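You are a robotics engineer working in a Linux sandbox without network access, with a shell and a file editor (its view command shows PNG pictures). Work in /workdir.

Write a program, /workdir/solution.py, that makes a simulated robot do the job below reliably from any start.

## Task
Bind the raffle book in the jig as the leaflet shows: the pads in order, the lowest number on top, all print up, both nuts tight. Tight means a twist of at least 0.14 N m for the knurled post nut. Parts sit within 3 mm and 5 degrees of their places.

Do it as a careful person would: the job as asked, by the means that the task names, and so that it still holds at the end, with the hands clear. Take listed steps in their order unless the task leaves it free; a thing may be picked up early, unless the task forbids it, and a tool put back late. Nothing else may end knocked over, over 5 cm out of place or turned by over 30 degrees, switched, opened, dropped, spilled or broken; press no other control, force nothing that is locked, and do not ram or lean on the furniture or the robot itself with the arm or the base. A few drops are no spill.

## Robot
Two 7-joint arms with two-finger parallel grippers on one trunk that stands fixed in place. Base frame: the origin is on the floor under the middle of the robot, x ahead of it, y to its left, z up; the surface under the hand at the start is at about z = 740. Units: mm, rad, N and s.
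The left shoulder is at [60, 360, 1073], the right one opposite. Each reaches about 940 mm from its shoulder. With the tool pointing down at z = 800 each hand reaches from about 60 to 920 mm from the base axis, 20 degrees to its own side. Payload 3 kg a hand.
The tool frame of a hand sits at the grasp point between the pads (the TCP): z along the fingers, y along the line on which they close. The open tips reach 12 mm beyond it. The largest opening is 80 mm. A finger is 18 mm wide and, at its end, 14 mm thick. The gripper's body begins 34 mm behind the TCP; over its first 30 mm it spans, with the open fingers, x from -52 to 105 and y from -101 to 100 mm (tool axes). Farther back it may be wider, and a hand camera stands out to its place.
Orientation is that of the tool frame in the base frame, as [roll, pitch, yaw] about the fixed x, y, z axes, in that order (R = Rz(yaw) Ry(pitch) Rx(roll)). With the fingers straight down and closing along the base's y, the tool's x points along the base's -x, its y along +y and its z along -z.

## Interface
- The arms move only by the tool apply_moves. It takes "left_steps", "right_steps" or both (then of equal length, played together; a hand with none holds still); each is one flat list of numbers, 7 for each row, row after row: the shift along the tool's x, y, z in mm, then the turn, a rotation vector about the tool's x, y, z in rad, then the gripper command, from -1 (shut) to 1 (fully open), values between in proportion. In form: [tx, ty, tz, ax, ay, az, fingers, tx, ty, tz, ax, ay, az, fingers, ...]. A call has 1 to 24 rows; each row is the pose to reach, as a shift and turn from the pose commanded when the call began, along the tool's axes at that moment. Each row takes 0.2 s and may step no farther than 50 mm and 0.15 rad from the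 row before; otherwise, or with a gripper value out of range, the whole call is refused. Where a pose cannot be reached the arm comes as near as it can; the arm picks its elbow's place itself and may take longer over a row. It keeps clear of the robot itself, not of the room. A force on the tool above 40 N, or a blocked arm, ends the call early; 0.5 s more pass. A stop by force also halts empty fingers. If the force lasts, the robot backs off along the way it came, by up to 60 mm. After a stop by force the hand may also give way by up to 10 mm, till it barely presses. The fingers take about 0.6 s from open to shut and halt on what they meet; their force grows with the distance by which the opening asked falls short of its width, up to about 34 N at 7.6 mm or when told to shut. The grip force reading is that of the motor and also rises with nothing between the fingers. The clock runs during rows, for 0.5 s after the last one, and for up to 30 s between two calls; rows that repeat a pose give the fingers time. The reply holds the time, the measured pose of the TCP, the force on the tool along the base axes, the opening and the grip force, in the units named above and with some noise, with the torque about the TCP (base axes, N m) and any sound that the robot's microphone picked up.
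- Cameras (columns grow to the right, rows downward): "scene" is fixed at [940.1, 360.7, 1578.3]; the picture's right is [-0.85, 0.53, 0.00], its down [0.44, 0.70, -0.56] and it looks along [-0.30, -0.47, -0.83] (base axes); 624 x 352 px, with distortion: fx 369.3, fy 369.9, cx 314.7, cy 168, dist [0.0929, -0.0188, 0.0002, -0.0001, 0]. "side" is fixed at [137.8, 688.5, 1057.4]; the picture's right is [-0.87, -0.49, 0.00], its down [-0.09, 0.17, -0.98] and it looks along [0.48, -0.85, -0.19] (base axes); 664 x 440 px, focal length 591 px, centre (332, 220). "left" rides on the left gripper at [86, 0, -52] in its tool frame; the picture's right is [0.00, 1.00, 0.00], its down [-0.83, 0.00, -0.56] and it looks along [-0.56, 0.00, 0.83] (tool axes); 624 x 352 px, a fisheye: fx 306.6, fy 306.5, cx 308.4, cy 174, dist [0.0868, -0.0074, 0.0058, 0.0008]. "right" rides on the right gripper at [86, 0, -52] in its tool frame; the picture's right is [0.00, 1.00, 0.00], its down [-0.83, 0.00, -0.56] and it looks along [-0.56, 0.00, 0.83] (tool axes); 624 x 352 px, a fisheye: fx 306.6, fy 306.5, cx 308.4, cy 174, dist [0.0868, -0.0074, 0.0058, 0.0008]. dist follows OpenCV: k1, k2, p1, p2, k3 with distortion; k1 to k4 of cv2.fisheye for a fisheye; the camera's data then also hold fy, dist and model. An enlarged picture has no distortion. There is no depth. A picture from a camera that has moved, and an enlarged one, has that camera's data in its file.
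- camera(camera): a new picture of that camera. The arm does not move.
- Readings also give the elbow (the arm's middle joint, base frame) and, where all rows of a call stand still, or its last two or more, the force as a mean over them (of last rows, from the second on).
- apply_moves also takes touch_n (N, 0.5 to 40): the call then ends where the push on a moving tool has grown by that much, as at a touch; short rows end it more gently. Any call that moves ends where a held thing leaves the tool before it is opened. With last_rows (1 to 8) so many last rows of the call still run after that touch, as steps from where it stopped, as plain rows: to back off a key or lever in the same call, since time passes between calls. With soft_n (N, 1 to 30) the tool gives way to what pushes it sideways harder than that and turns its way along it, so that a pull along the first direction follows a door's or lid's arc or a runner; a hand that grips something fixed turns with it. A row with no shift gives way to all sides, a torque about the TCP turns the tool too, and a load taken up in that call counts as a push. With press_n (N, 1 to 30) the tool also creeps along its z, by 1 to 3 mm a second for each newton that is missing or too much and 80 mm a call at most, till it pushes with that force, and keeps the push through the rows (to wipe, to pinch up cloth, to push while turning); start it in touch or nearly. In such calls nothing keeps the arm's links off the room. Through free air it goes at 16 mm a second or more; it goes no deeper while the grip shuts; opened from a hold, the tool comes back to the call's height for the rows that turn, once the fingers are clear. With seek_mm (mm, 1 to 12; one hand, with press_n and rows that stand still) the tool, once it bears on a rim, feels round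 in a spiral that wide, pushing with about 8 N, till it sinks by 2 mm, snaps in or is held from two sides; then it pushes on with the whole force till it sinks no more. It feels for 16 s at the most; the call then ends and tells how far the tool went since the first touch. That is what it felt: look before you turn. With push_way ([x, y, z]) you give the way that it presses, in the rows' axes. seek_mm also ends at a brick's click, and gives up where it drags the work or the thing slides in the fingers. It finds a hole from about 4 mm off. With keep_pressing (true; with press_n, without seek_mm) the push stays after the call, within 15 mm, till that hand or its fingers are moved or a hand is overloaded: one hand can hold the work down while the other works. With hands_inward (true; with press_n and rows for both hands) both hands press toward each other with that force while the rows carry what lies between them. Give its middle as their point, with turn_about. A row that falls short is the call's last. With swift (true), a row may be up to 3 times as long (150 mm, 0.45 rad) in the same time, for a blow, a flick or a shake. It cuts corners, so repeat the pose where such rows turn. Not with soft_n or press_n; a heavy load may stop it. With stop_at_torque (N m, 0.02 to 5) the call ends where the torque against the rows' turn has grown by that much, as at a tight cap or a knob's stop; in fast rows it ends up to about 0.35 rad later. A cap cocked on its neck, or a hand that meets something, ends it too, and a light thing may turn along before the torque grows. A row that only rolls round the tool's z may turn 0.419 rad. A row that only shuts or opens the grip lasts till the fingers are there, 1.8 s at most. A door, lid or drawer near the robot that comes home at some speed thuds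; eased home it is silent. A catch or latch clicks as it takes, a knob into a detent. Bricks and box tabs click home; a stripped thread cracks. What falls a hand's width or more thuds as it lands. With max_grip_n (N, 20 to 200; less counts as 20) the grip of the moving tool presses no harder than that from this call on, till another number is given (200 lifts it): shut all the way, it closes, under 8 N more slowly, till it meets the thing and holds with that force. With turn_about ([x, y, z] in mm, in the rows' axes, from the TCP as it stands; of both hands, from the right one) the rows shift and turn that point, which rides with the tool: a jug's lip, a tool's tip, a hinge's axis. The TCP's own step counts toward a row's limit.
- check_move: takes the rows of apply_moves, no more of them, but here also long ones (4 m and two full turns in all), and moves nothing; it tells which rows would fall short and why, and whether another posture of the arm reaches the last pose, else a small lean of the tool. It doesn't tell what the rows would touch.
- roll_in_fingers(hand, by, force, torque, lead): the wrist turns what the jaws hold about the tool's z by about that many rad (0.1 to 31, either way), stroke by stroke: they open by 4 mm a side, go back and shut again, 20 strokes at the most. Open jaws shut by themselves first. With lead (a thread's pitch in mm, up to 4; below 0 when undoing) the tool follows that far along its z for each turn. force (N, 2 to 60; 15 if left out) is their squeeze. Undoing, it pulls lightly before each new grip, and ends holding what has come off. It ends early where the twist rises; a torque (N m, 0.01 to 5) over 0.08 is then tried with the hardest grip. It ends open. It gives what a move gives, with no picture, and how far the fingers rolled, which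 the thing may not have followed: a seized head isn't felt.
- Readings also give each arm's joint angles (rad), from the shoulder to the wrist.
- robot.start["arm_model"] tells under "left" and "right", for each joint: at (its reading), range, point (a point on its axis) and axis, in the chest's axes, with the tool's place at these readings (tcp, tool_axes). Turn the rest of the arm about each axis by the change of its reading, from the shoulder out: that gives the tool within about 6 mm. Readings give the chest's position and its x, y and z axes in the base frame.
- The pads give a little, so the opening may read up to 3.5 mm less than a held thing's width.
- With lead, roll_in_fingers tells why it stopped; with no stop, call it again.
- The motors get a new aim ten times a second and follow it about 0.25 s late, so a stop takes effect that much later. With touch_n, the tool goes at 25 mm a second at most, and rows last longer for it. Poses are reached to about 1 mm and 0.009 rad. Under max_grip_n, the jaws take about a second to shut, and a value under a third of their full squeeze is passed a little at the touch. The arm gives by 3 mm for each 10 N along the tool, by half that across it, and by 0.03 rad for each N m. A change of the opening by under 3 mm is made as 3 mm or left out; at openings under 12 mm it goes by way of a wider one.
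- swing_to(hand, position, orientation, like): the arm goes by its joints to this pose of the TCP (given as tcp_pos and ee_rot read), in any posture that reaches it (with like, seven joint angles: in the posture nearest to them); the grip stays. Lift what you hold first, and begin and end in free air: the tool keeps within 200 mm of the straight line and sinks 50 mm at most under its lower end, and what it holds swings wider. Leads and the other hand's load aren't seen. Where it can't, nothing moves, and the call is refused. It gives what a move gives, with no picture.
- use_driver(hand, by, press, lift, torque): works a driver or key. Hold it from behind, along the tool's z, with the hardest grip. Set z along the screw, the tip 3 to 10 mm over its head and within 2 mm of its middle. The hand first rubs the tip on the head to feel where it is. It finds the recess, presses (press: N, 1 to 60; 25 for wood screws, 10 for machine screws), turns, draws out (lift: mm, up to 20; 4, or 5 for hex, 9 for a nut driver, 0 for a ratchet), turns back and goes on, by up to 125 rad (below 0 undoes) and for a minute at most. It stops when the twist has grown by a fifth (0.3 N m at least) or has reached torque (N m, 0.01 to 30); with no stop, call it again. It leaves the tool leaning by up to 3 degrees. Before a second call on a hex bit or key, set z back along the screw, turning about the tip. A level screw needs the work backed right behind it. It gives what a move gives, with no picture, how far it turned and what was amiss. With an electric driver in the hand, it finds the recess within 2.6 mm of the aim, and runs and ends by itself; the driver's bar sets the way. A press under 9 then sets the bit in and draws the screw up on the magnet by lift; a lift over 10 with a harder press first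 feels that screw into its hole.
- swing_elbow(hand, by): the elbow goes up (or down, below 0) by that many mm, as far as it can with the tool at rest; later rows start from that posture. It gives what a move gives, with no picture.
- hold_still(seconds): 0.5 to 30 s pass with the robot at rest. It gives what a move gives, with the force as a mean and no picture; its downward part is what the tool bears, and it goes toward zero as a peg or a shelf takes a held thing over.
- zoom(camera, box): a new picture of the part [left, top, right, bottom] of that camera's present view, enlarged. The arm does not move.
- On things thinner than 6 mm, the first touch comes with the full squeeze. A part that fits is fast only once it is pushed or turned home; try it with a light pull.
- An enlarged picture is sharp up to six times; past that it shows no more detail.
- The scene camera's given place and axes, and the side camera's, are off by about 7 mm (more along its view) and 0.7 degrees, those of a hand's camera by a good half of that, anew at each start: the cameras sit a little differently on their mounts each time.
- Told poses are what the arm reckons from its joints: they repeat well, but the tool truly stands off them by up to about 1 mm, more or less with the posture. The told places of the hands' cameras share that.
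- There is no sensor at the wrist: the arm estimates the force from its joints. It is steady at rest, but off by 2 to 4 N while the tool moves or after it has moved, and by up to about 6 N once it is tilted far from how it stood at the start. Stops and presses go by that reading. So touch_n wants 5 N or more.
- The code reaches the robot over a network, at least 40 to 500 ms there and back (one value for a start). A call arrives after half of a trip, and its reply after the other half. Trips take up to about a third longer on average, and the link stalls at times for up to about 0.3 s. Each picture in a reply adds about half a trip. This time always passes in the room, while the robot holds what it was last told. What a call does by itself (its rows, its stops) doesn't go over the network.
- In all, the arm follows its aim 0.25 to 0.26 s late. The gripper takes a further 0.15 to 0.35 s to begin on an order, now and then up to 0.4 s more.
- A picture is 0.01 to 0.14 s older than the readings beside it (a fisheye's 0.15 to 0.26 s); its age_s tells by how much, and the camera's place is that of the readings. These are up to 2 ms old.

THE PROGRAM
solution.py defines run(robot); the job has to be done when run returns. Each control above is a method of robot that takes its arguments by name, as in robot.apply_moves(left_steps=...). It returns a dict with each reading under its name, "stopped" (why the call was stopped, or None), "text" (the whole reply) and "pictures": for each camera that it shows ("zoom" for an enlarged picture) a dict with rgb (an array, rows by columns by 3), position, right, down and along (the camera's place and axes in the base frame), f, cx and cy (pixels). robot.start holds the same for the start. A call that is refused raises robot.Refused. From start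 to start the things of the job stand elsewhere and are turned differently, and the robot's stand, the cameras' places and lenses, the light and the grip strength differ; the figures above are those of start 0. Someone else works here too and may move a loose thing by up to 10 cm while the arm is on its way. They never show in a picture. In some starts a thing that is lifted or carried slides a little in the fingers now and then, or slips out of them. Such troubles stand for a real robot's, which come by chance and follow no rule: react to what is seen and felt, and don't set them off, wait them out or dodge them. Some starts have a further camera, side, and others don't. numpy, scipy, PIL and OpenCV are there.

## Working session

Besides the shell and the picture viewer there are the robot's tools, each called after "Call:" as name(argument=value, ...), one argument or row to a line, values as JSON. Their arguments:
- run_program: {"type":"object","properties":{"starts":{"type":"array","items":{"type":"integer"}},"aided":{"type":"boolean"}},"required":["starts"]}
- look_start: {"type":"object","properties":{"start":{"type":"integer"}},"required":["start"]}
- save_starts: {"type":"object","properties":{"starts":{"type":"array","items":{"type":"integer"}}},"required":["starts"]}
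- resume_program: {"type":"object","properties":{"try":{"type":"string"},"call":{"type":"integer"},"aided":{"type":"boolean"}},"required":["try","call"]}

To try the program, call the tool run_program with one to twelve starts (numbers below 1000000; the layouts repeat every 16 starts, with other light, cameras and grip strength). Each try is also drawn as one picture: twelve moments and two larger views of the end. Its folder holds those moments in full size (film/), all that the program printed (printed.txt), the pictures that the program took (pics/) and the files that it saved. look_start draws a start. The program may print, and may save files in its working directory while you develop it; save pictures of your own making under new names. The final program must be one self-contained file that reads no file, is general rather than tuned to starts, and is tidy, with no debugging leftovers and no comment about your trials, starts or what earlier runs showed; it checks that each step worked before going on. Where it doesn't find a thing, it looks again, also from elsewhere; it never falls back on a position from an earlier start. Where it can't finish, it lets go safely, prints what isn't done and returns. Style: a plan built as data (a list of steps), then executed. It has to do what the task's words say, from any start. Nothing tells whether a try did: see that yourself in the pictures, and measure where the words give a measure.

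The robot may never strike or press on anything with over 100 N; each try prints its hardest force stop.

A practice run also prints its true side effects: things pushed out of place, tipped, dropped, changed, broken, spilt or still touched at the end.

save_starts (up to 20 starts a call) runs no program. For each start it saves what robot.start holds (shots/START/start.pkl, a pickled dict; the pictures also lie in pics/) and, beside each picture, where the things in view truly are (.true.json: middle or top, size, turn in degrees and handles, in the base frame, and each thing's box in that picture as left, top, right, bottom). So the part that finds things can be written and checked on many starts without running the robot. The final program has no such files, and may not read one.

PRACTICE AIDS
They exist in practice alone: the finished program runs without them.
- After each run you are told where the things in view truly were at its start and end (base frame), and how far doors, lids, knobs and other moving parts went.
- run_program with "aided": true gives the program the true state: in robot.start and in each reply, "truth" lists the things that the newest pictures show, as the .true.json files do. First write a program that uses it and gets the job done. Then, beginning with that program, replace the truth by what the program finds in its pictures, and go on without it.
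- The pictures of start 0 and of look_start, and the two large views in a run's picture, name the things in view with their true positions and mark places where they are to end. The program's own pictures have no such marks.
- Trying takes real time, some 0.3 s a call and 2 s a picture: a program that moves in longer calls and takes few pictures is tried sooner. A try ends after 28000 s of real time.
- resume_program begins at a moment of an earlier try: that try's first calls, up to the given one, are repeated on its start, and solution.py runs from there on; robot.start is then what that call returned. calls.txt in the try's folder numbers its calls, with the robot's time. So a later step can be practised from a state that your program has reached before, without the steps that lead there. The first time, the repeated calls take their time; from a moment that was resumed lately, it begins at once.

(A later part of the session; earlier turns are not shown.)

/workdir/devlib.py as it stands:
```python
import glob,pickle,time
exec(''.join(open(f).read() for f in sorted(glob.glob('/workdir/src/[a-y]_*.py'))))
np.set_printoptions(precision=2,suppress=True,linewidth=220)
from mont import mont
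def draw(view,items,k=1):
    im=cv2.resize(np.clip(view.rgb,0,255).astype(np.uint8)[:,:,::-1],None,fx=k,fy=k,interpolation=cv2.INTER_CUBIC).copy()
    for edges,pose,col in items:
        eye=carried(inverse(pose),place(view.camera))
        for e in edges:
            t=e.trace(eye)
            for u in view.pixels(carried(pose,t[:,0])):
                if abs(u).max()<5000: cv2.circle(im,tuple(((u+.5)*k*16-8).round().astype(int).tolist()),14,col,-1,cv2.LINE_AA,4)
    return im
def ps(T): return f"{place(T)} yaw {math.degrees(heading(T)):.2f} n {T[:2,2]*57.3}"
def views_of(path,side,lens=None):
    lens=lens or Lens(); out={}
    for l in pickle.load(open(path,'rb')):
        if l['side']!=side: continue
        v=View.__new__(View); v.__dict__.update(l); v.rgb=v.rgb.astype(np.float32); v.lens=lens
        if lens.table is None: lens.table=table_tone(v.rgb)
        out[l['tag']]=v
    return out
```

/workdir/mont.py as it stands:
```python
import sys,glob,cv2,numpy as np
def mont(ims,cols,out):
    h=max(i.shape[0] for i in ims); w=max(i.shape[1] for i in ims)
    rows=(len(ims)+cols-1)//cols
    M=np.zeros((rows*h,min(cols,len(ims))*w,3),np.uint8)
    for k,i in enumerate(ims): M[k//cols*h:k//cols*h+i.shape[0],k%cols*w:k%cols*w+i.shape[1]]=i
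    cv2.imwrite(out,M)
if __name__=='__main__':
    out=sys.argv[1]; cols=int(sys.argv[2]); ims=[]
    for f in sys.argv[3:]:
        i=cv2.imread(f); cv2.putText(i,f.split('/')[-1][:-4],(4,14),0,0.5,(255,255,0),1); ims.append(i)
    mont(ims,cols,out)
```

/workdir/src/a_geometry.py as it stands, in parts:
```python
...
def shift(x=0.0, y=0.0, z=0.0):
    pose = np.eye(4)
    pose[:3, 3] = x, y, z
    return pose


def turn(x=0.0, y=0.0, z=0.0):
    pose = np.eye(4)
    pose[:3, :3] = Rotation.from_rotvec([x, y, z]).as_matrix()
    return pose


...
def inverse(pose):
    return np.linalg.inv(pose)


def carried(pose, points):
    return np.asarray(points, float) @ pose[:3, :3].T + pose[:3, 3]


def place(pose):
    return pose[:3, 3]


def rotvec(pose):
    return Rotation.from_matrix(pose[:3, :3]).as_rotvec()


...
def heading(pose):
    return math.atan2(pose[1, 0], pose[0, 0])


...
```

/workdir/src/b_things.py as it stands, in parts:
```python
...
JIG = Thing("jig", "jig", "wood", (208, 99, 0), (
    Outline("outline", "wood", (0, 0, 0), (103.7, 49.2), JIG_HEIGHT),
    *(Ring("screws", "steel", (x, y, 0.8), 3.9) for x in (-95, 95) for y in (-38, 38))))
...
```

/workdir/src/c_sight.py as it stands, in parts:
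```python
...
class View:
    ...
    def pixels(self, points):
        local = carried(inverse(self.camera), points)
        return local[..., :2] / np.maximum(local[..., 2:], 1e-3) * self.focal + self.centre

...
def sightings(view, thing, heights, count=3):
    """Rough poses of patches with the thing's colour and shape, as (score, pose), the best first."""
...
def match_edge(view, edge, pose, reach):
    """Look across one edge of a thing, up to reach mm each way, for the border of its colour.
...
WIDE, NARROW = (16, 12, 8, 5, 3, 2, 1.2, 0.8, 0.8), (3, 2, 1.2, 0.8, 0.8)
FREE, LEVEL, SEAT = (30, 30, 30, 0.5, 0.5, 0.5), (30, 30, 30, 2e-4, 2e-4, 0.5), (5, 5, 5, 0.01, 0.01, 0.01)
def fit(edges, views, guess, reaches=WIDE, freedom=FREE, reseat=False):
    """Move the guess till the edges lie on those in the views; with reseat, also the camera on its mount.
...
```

View /workdir/v/a.png

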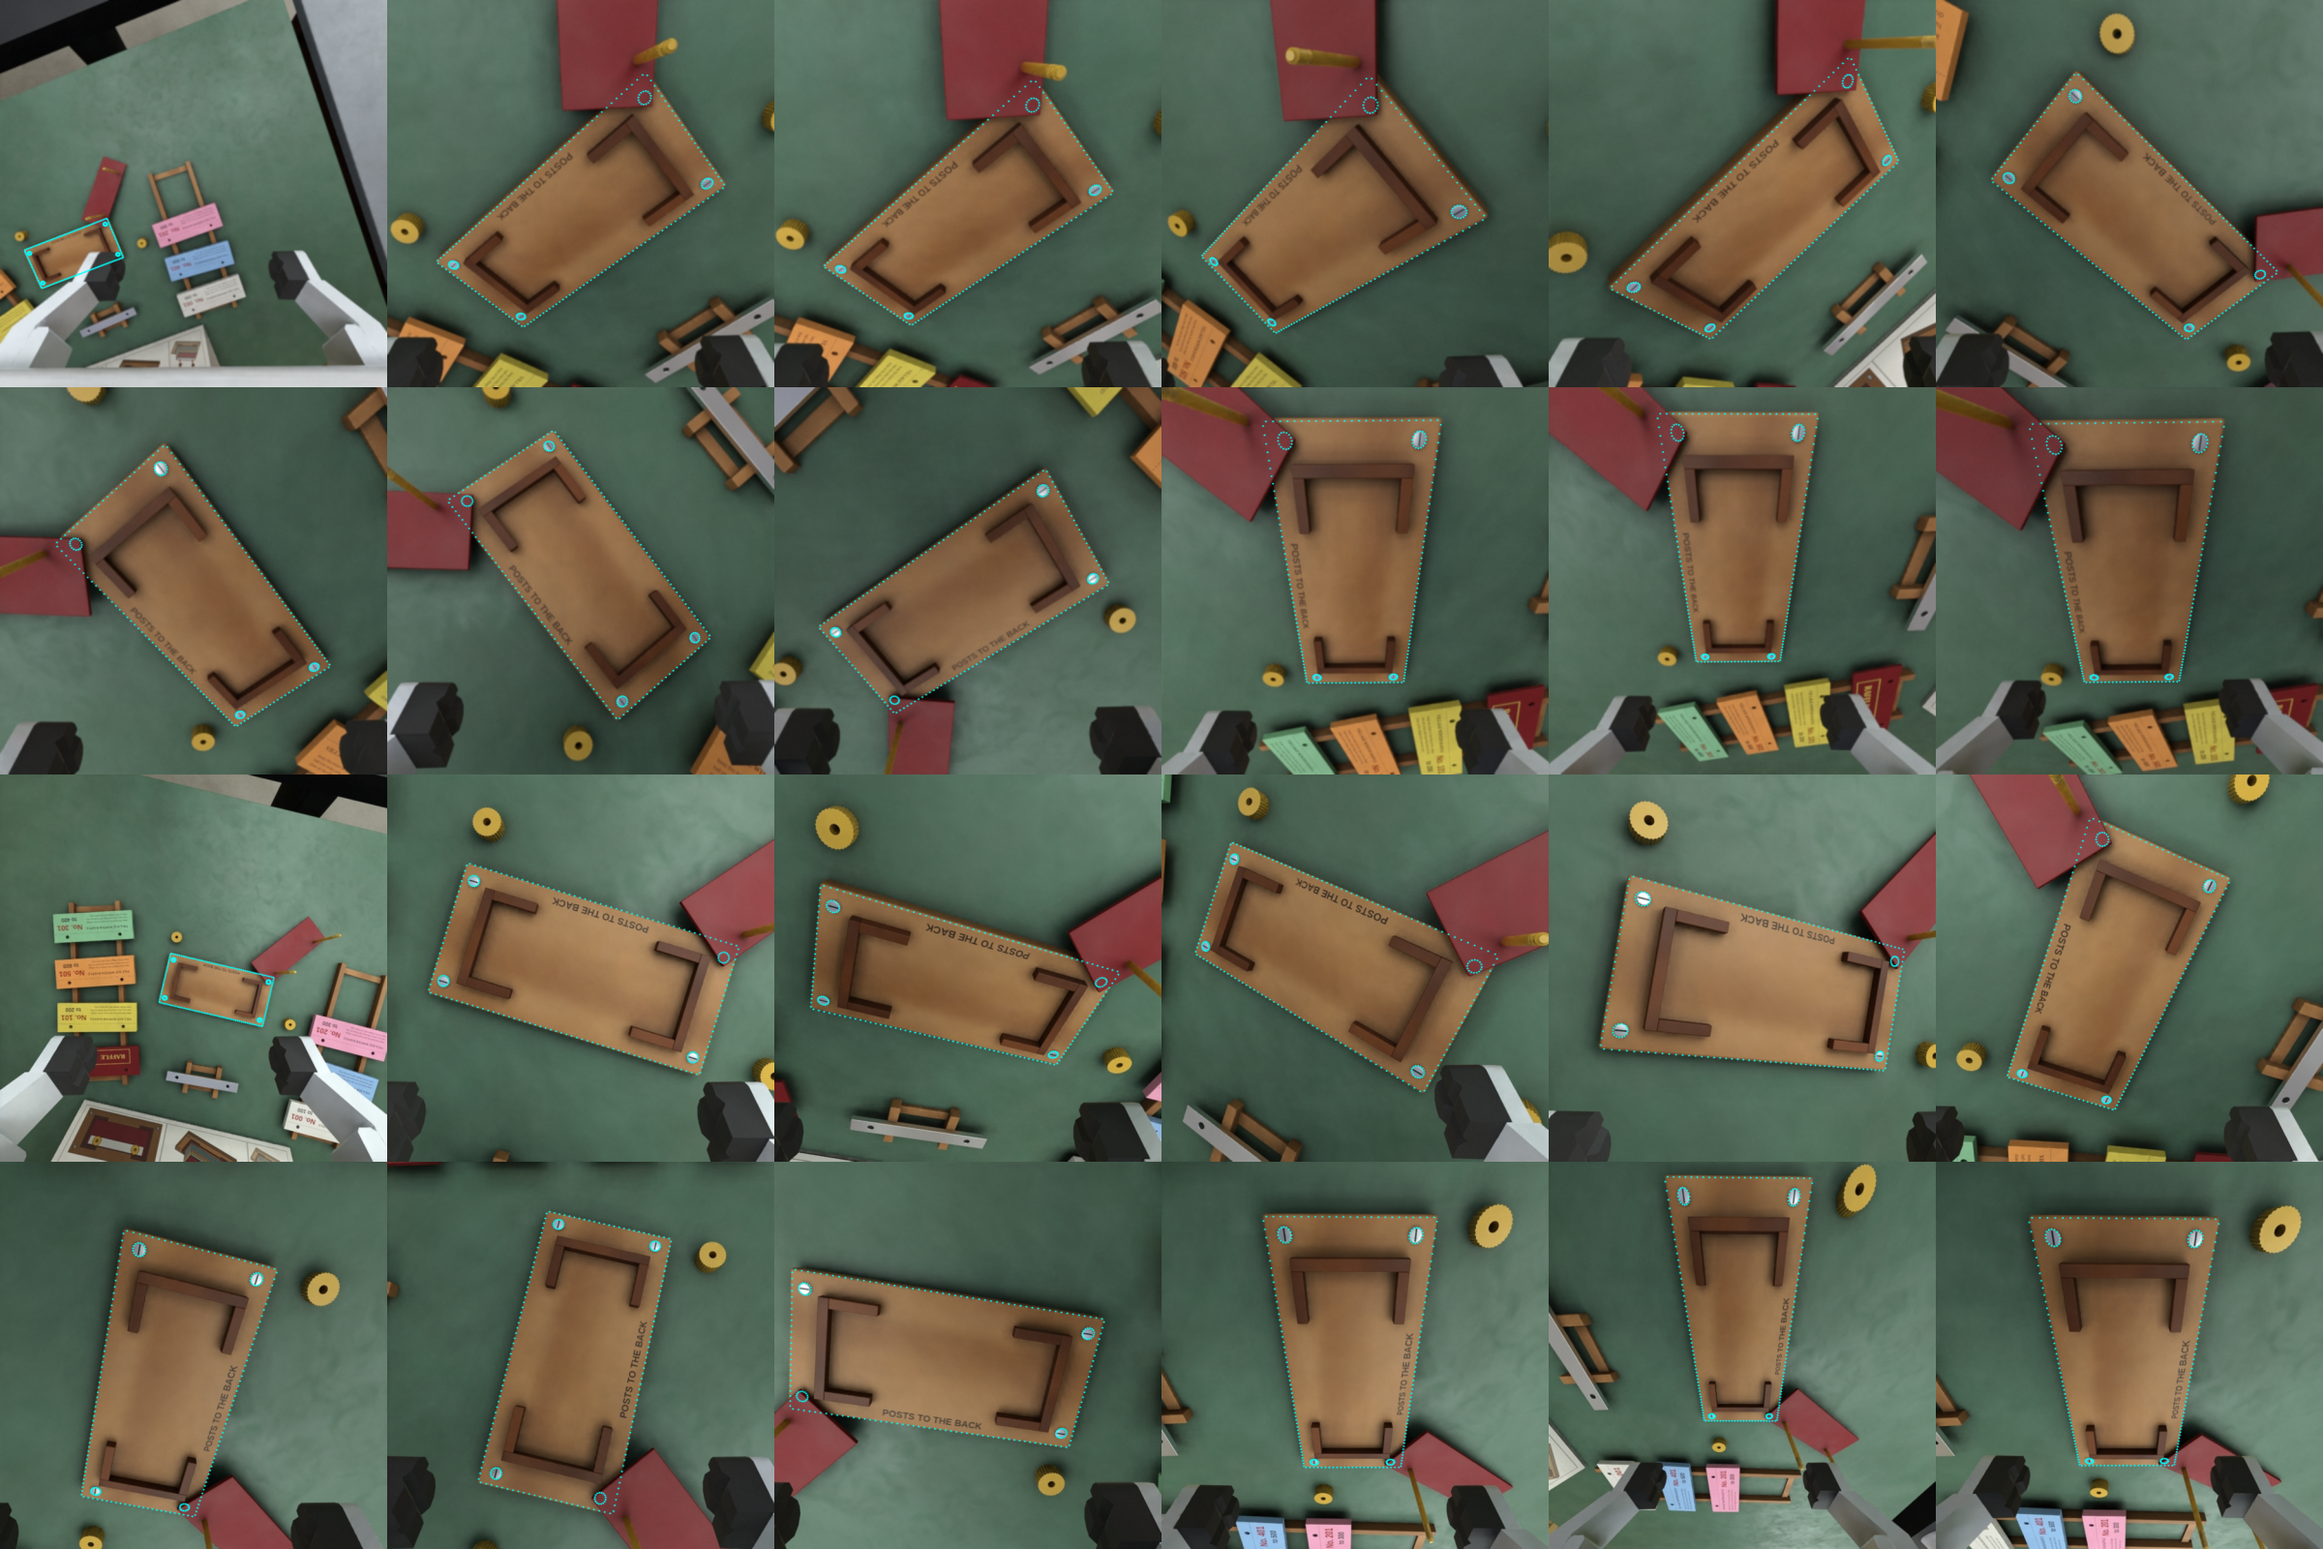

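```bash
cd /workdir && cat > t3.py <<'EOF'
from devlib import *
from scipy.optimize import least_squares
for s in (1,6,5):
  for side in ('left','right'):
    V=views_of(f'runs/010_start{s}/log.pkl',side); lens=V['survey'].lens
    J=shift(*place(sightings(V['survey'],JIG,[752])[0][1]))@turn(z=-math.pi/2)
    ks=[k for k in V if k!='survey']; A=[V[k] for k in ks]
    f=fit(JIG.edges,A,J,WIDE,LEVEL,True)
    for i in range(2): f=fit(JIG.edges[1:],A,f.pose,NARROW,LEVEL,True)
    print(s,side,'screws',ps(f.pose),round(f.support['screws'],2),place(lens.seat),rotvec(lens.seat)*1000)
    # outline dims
    M=[(v,*match_edge(v,JIG.edges[0],f.pose,1.5)) for v in A]
    def res(x):
        out=[]
        for v,p,n,u,w in M:
            l=carried(inverse(f.pose),p); l[:,0]+=np.sign(l[:,0])*x[0]*(abs(l[:,0])>103.6); l[:,1]+=np.sign(l[:,1])*x[1]*(abs(l[:,1])>49.1); l[:,2]+=x[2]; l[:,:2]+=x[3:5]
            out.append(((v.pixels(carried(f.pose,l))-u)*n).sum(-1)*w)
        return np.concatenate(out)
    r=least_squares(res,np.zeros(5),loss='cauchy',f_scale=.3); print('    outline',r.x)
    S=lens.seat.copy()
    for sub in ((1,2,3,4,7,8),(0,2,3,4,5,7),(1,3,4,5,7,9),(0,2,5,7,9)):
        lens.seat=np.eye(4); B=[V[k] for k in sub]
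        g=fit(JIG.edges,B,J,WIDE,LEVEL,True)
        for i in range(2): g=fit(JIG.edges[1:],B,g.pose,NARROW,LEVEL,True)
        print('     ',sub,place(g.pose)-place(f.pose),place(lens.seat)-place(S),(rotvec(lens.seat)-rotvec(S))*1000)
EOF
python t3.py
```

```text
1 left screws [ 604.4  -120.14  750.41] yaw -89.87 n [ 0.   -0.03] 0.73 [-3.95  1.97  4.02] [ 4.51 -1.75  2.89]
    outline [ 1.11  0.58 -1.57  0.01  0.08]
      (1, 2, 3, 4, 7, 8) [ 0.04  0.04 -0.21] [0.59 0.29 0.47] [ 0.95 -1.55 -1.9 ]
      (0, 2, 3, 4, 5, 7) [ 0.1   0.   -0.27] [ 2.05 -0.72  0.62] [-3.12 -7.31  6.72]
      (1, 3, 4, 5, 7, 9) [-0.12  0.12 -0.14] [0.63 0.48 0.43] [ 1.67 -1.84  3.13]
      (0, 2, 5, 7, 9) [ 0.01  0.16 -0.19] [ 1.12 -0.92  0.05] [-2.78 -3.98  8.2 ]
1 right screws [ 605.1  -120.13  752.18] yaw -90.12 n [-0.01 -0.02] 0.88 [-0.8   0.7  -1.78] [-5.61  0.56  1.5 ]
    outline [ 1.09  0.46 -1.65 -0.05  0.06]
      (1, 2, 3, 4, 7, 8) [-0.26  0.04  0.34] [ 0.49 -0.01 -0.55] [ 0.17 -0.87 -1.31]
      (0, 2, 3, 4, 5, 7) [ 0.03 -0.01  0.08] [-0.43  0.04 -0.09] [ 0.21  1.51 -1.97]
      (1, 3, 4, 5, 7, 9) [ 0.06 -0.1  -0.15] [ 0.11 -0.39  0.07] [-1.31 -0.61  2.54]
      (0, 2, 5, 7, 9) [ 0.12  0.02 -0.22] [-0.44  0.07  0.23] [ 0.56  1.17 -0.6 ]
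6 left screws [ 654.89 -170.26  751.96] yaw -90.01 n [-0.02  0.02] 0.68 [ 0.83 -1.45  4.7 ] [-6.93  1.65  7.69]
    outline [ 1.09  0.48 -1.48  0.03 -0.01]
      (1, 2, 3, 4, 7, 8) [-0.11  0.08  0.17] [ 0.19 -0.21 -0.18] [-0.36 -0.51  0.42]
      (0, 2, 3, 4, 5, 7) [-0.11  0.11  0.19] [ 0.74 -0.08 -0.16] [-0.07 -2.66  2.82]
      (1, 3, 4, 5, 7, 9) [-0.07 -0.03  0.04] [ 0.27  0.05 -0.04] [ 0.1  -0.9   1.17]
      (0, 2, 5, 7, 9) [-0.06 -0.09 -0.22] [-0.94 -0.14  0.22] [ 0.02  3.95 -8.58]
6 right screws [ 654.32 -170.9   752.24] yaw -90.00 n [-0.01  0.02] 0.56 [ 3.82 -0.27  6.53] [-1.51  5.15 -3.09]
    outline [ 0.84  0.27 -1.28 -0.05 -0.08]
      (1, 2, 3, 4, 7, 8) [-0.33  0.32  0.79] [ 0.26  0.04 -1.06] [-0.55  0.35 -3.8 ]
      (0, 2, 3, 4, 5, 7) [0.12 0.19 0.39] [-0.74  0.37 -0.42] [1.22 3.2  1.8 ]
      (1, 3, 4, 5, 7, 9) [0.11 0.11 0.66] [-0.12 -0.16 -0.77] [-0.87  0.65  0.02]
      (0, 2, 5, 7, 9) [-0.04  0.03 -0.14] [-1.25  0.19 -0.04] [ 1.21  4.6  -7.29]
5 left screws [605.59 -20.48 752.52] yaw -89.98 n [-0.01  0.01] 0.89 [ 2.94  4.07 -3.02] [-5.57 -3.24 -1.54]
    outline [ 0.98  0.45 -1.53  0.03  0.06]
      (1, 2, 3, 4, 7, 8) [-0.15 -0.06  0.09] [-0.75  0.23 -0.14] [0.67 1.78 7.15]
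      (0, 2, 3, 4, 5, 7) [-0.06 -0.06  0.1 ] [0.34 0.16 0.03] [ 0.55 -1.92  7.6 ]
      (1, 3, 4, 5, 7, 9) [0.1  0.06 0.02] [-0.61  0.12 -0.08] [0.2  1.97 1.  ]
      (0, 2, 5, 7, 9) [ 0.08 -0.02 -0.62] [0.74 0.19 0.61] [ 1.52 -2.77  6.38]
5 right screws [605.35 -20.4  752.57] yaw -90.07 n [-0.01  0.02] 0.93 [-0.4  -2.99 -7.63] [ 2.87  2.69 -2.22]
    outline [ 1.04  0.43 -1.64  0.02  0.07]
      (1, 2, 3, 4, 7, 8) [-0.11 -0.15  0.06] [-0.36 -0.25  0.02] [-0.55  0.95 -4.37]
      (0, 2, 3, 4, 5, 7) [ 0.02 -0.02  0.14] [-0.87  0.54 -0.06] [ 1.77  2.81 -2.7 ]
      (1, 3, 4, 5, 7, 9) [-0.09  0.06  0.02] [-0.74  0.36 -0.07] [ 0.92  2.39 -0.07]
      (0, 2, 5, 7, 9) [0.05 0.13 0.39] [ 0.4   0.14 -0.31] [ 0.26 -1.29  2.89]
```

```bash
cd /workdir && sed -i 's/Outline("outline", "wood", (0, 0, 0), (103.7, 49.2), JIG_HEIGHT)/Outline("outline", "wood", (0, 0, -1.55), (104.7, 49.65), JIG_HEIGHT)/' src/b_things.py && cat > t3.py <<'EOF'
from devlib import *
for s in (1,6,5):
  for side in ('left','right'):
    V=views_of(f'runs/010_start{s}/log.pkl',side); lens=V['survey'].lens
    J=shift(*place(sightings(V['survey'],JIG,[752])[0][1]))@turn(z=-math.pi/2)
    ks=[k for k in V if k!='survey']; A=[V[k] for k in ks]
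    f=fit(JIG.edges,A,J,WIDE,LEVEL,True); f=fit(JIG.edges,A,f.pose,NARROW,LEVEL,True)
    print(s,side,'all',ps(f.pose),np.round(list(f.support.values()),2),place(lens.seat),rotvec(lens.seat)*1000)
    S=lens.seat.copy()
    for sub in ((1,2,3,4,5,7,8),(0,1,2,3,4,5,7,9,10)):
        lens.seat=np.eye(4); B=[V[k] for k in sub]
        g=fit(JIG.edges,B,J,WIDE,LEVEL,True);g=fit(JIG.edges,B,g.pose,NARROW,LEVEL,True)
        r=[inverse(g.pose)@fit(JIG.edges,[V[k]],g.pose,NARROW,LEVEL).pose for k in (10,12)]
        print('     ',len(sub),place(g.pose)-place(f.pose),place(lens.seat)-place(S),(rotvec(lens.seat)-rotvec(S))*1000,'work',np.array([[*place(x),math.degrees(heading(x))] for x in r]).ravel())
EOF
python t3.py
```

```text
1 left all [ 604.44 -120.09  750.45] yaw -90.06 n [-0.01 -0.04] [0.81 0.74] [-4.06  1.92  4.24] [ 4.39 -1.4   6.38]
      7 [-0.   -0.07  0.21] [0.98 0.57 0.04] [ 1.21 -2.81 -1.48] work [ 0.66  0.66 -0.06 -0.15  0.22  0.86 -0.43  0.08]
      9 [-0.03 -0.01  0.02] [ 0.05  0.25 -0.1 ] [ 0.79 -0.05 -5.23] work [ 0.45  0.23  0.09 -0.11 -0.01  0.43 -0.28  0.11]
1 right all [ 605.18 -120.15  752.  ] yaw -90.19 n [-0.01 -0.05] [0.97 0.87] [-0.96  0.38 -1.53] [-6.63  0.93  2.86]
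      7 [-0.06  0.09  0.08] [-0.11 -0.47 -0.11] [-1.4   0.5   2.09] work [ 0.48  0.02 -0.27  0.14  0.47  0.   -0.18  0.08]
      9 [ 0.03 -0.08 -0.12] [ 0.03 -0.15  0.17] [-0.51 -0.44 -0.4 ] work [ 0.05  0.07 -0.17  0.06  0.01 -0.02 -0.08 -0.  ]
6 left all [ 654.91 -170.21  752.41] yaw -90.07 n [-0.    0.07] [0.88 0.68] [ 0.74 -1.18  4.46] [-6.55  2.05  8.27]
      7 [-0.06 -0.   -0.01] [ 0.1  -0.25 -0.  ] [-0.6  -0.28  1.08] work [-0.34  0.08 -0.12 -0.09 -0.4   0.01 -0.14  0.  ]
      9 [-0.01 -0.03 -0.  ] [-0.02 -0.07  0.07] [-0.29 -0.13  2.5 ] work [-0.24 -0.01 -0.13 -0.08 -0.29 -0.12 -0.13  0.02]
6 right all [ 654.22 -170.83  752.51] yaw -89.93 n [-0.  0.] [0.83 0.54] [ 3.94 -0.34  5.95] [-1.83  4.9  -4.54]
      7 [-0.06  0.31  0.46] [-0.56 -0.44 -0.51] [-1.99  2.38  1.78] work [ 1.33  0.1  -0.53  0.17  1.17  0.07 -0.42  0.12]
      9 [-0.01  0.06  0.04] [-0.17 -0.52 -0.04] [-1.94  0.6  -3.4 ] work [ 0.88  0.18 -0.56  0.04  0.71  0.01 -0.43 -0.01]
5 left all [605.66 -20.44 752.62] yaw -89.93 n [-0.02  0.06] [0.84 0.88] [ 2.99  4.07 -3.15] [-5.93 -3.07 -2.74]
      7 [-0.08 -0.08  0.17] [-0.37  0.07 -0.15] [0.17 0.84 6.02] work [-0.29 -0.14  0.26 -0.   -0.01 -0.35  0.3   0.07]
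      9 [-0.01  0.04 -0.13] [-0.3   0.09  0.15] [0.45 0.93 7.15] work [-0.04 -0.08  0.25 -0.    0.24 -0.32  0.31  0.07]
5 right all [605.39 -20.47 752.5 ] yaw -90.10 n [-0.02 -0.01] [0.86 0.93] [-0.23 -3.06 -7.61] [ 2.74  2.11 -2.22]
      7 [ 0.   -0.08  0.01] [-0.09 -0.37  0.09] [-1.09  0.14 -4.6 ] work [ 0.13  0.09 -0.34  0.03  0.22  0.04 -0.14  0.02]
      9 [-0.01  0.02 -0.03] [-0.22 -0.18  0.07] [-0.69  0.75 -0.6 ] work [ 0.15  0.   -0.23  0.07  0.23  0.07 -0.05  0.06]
```

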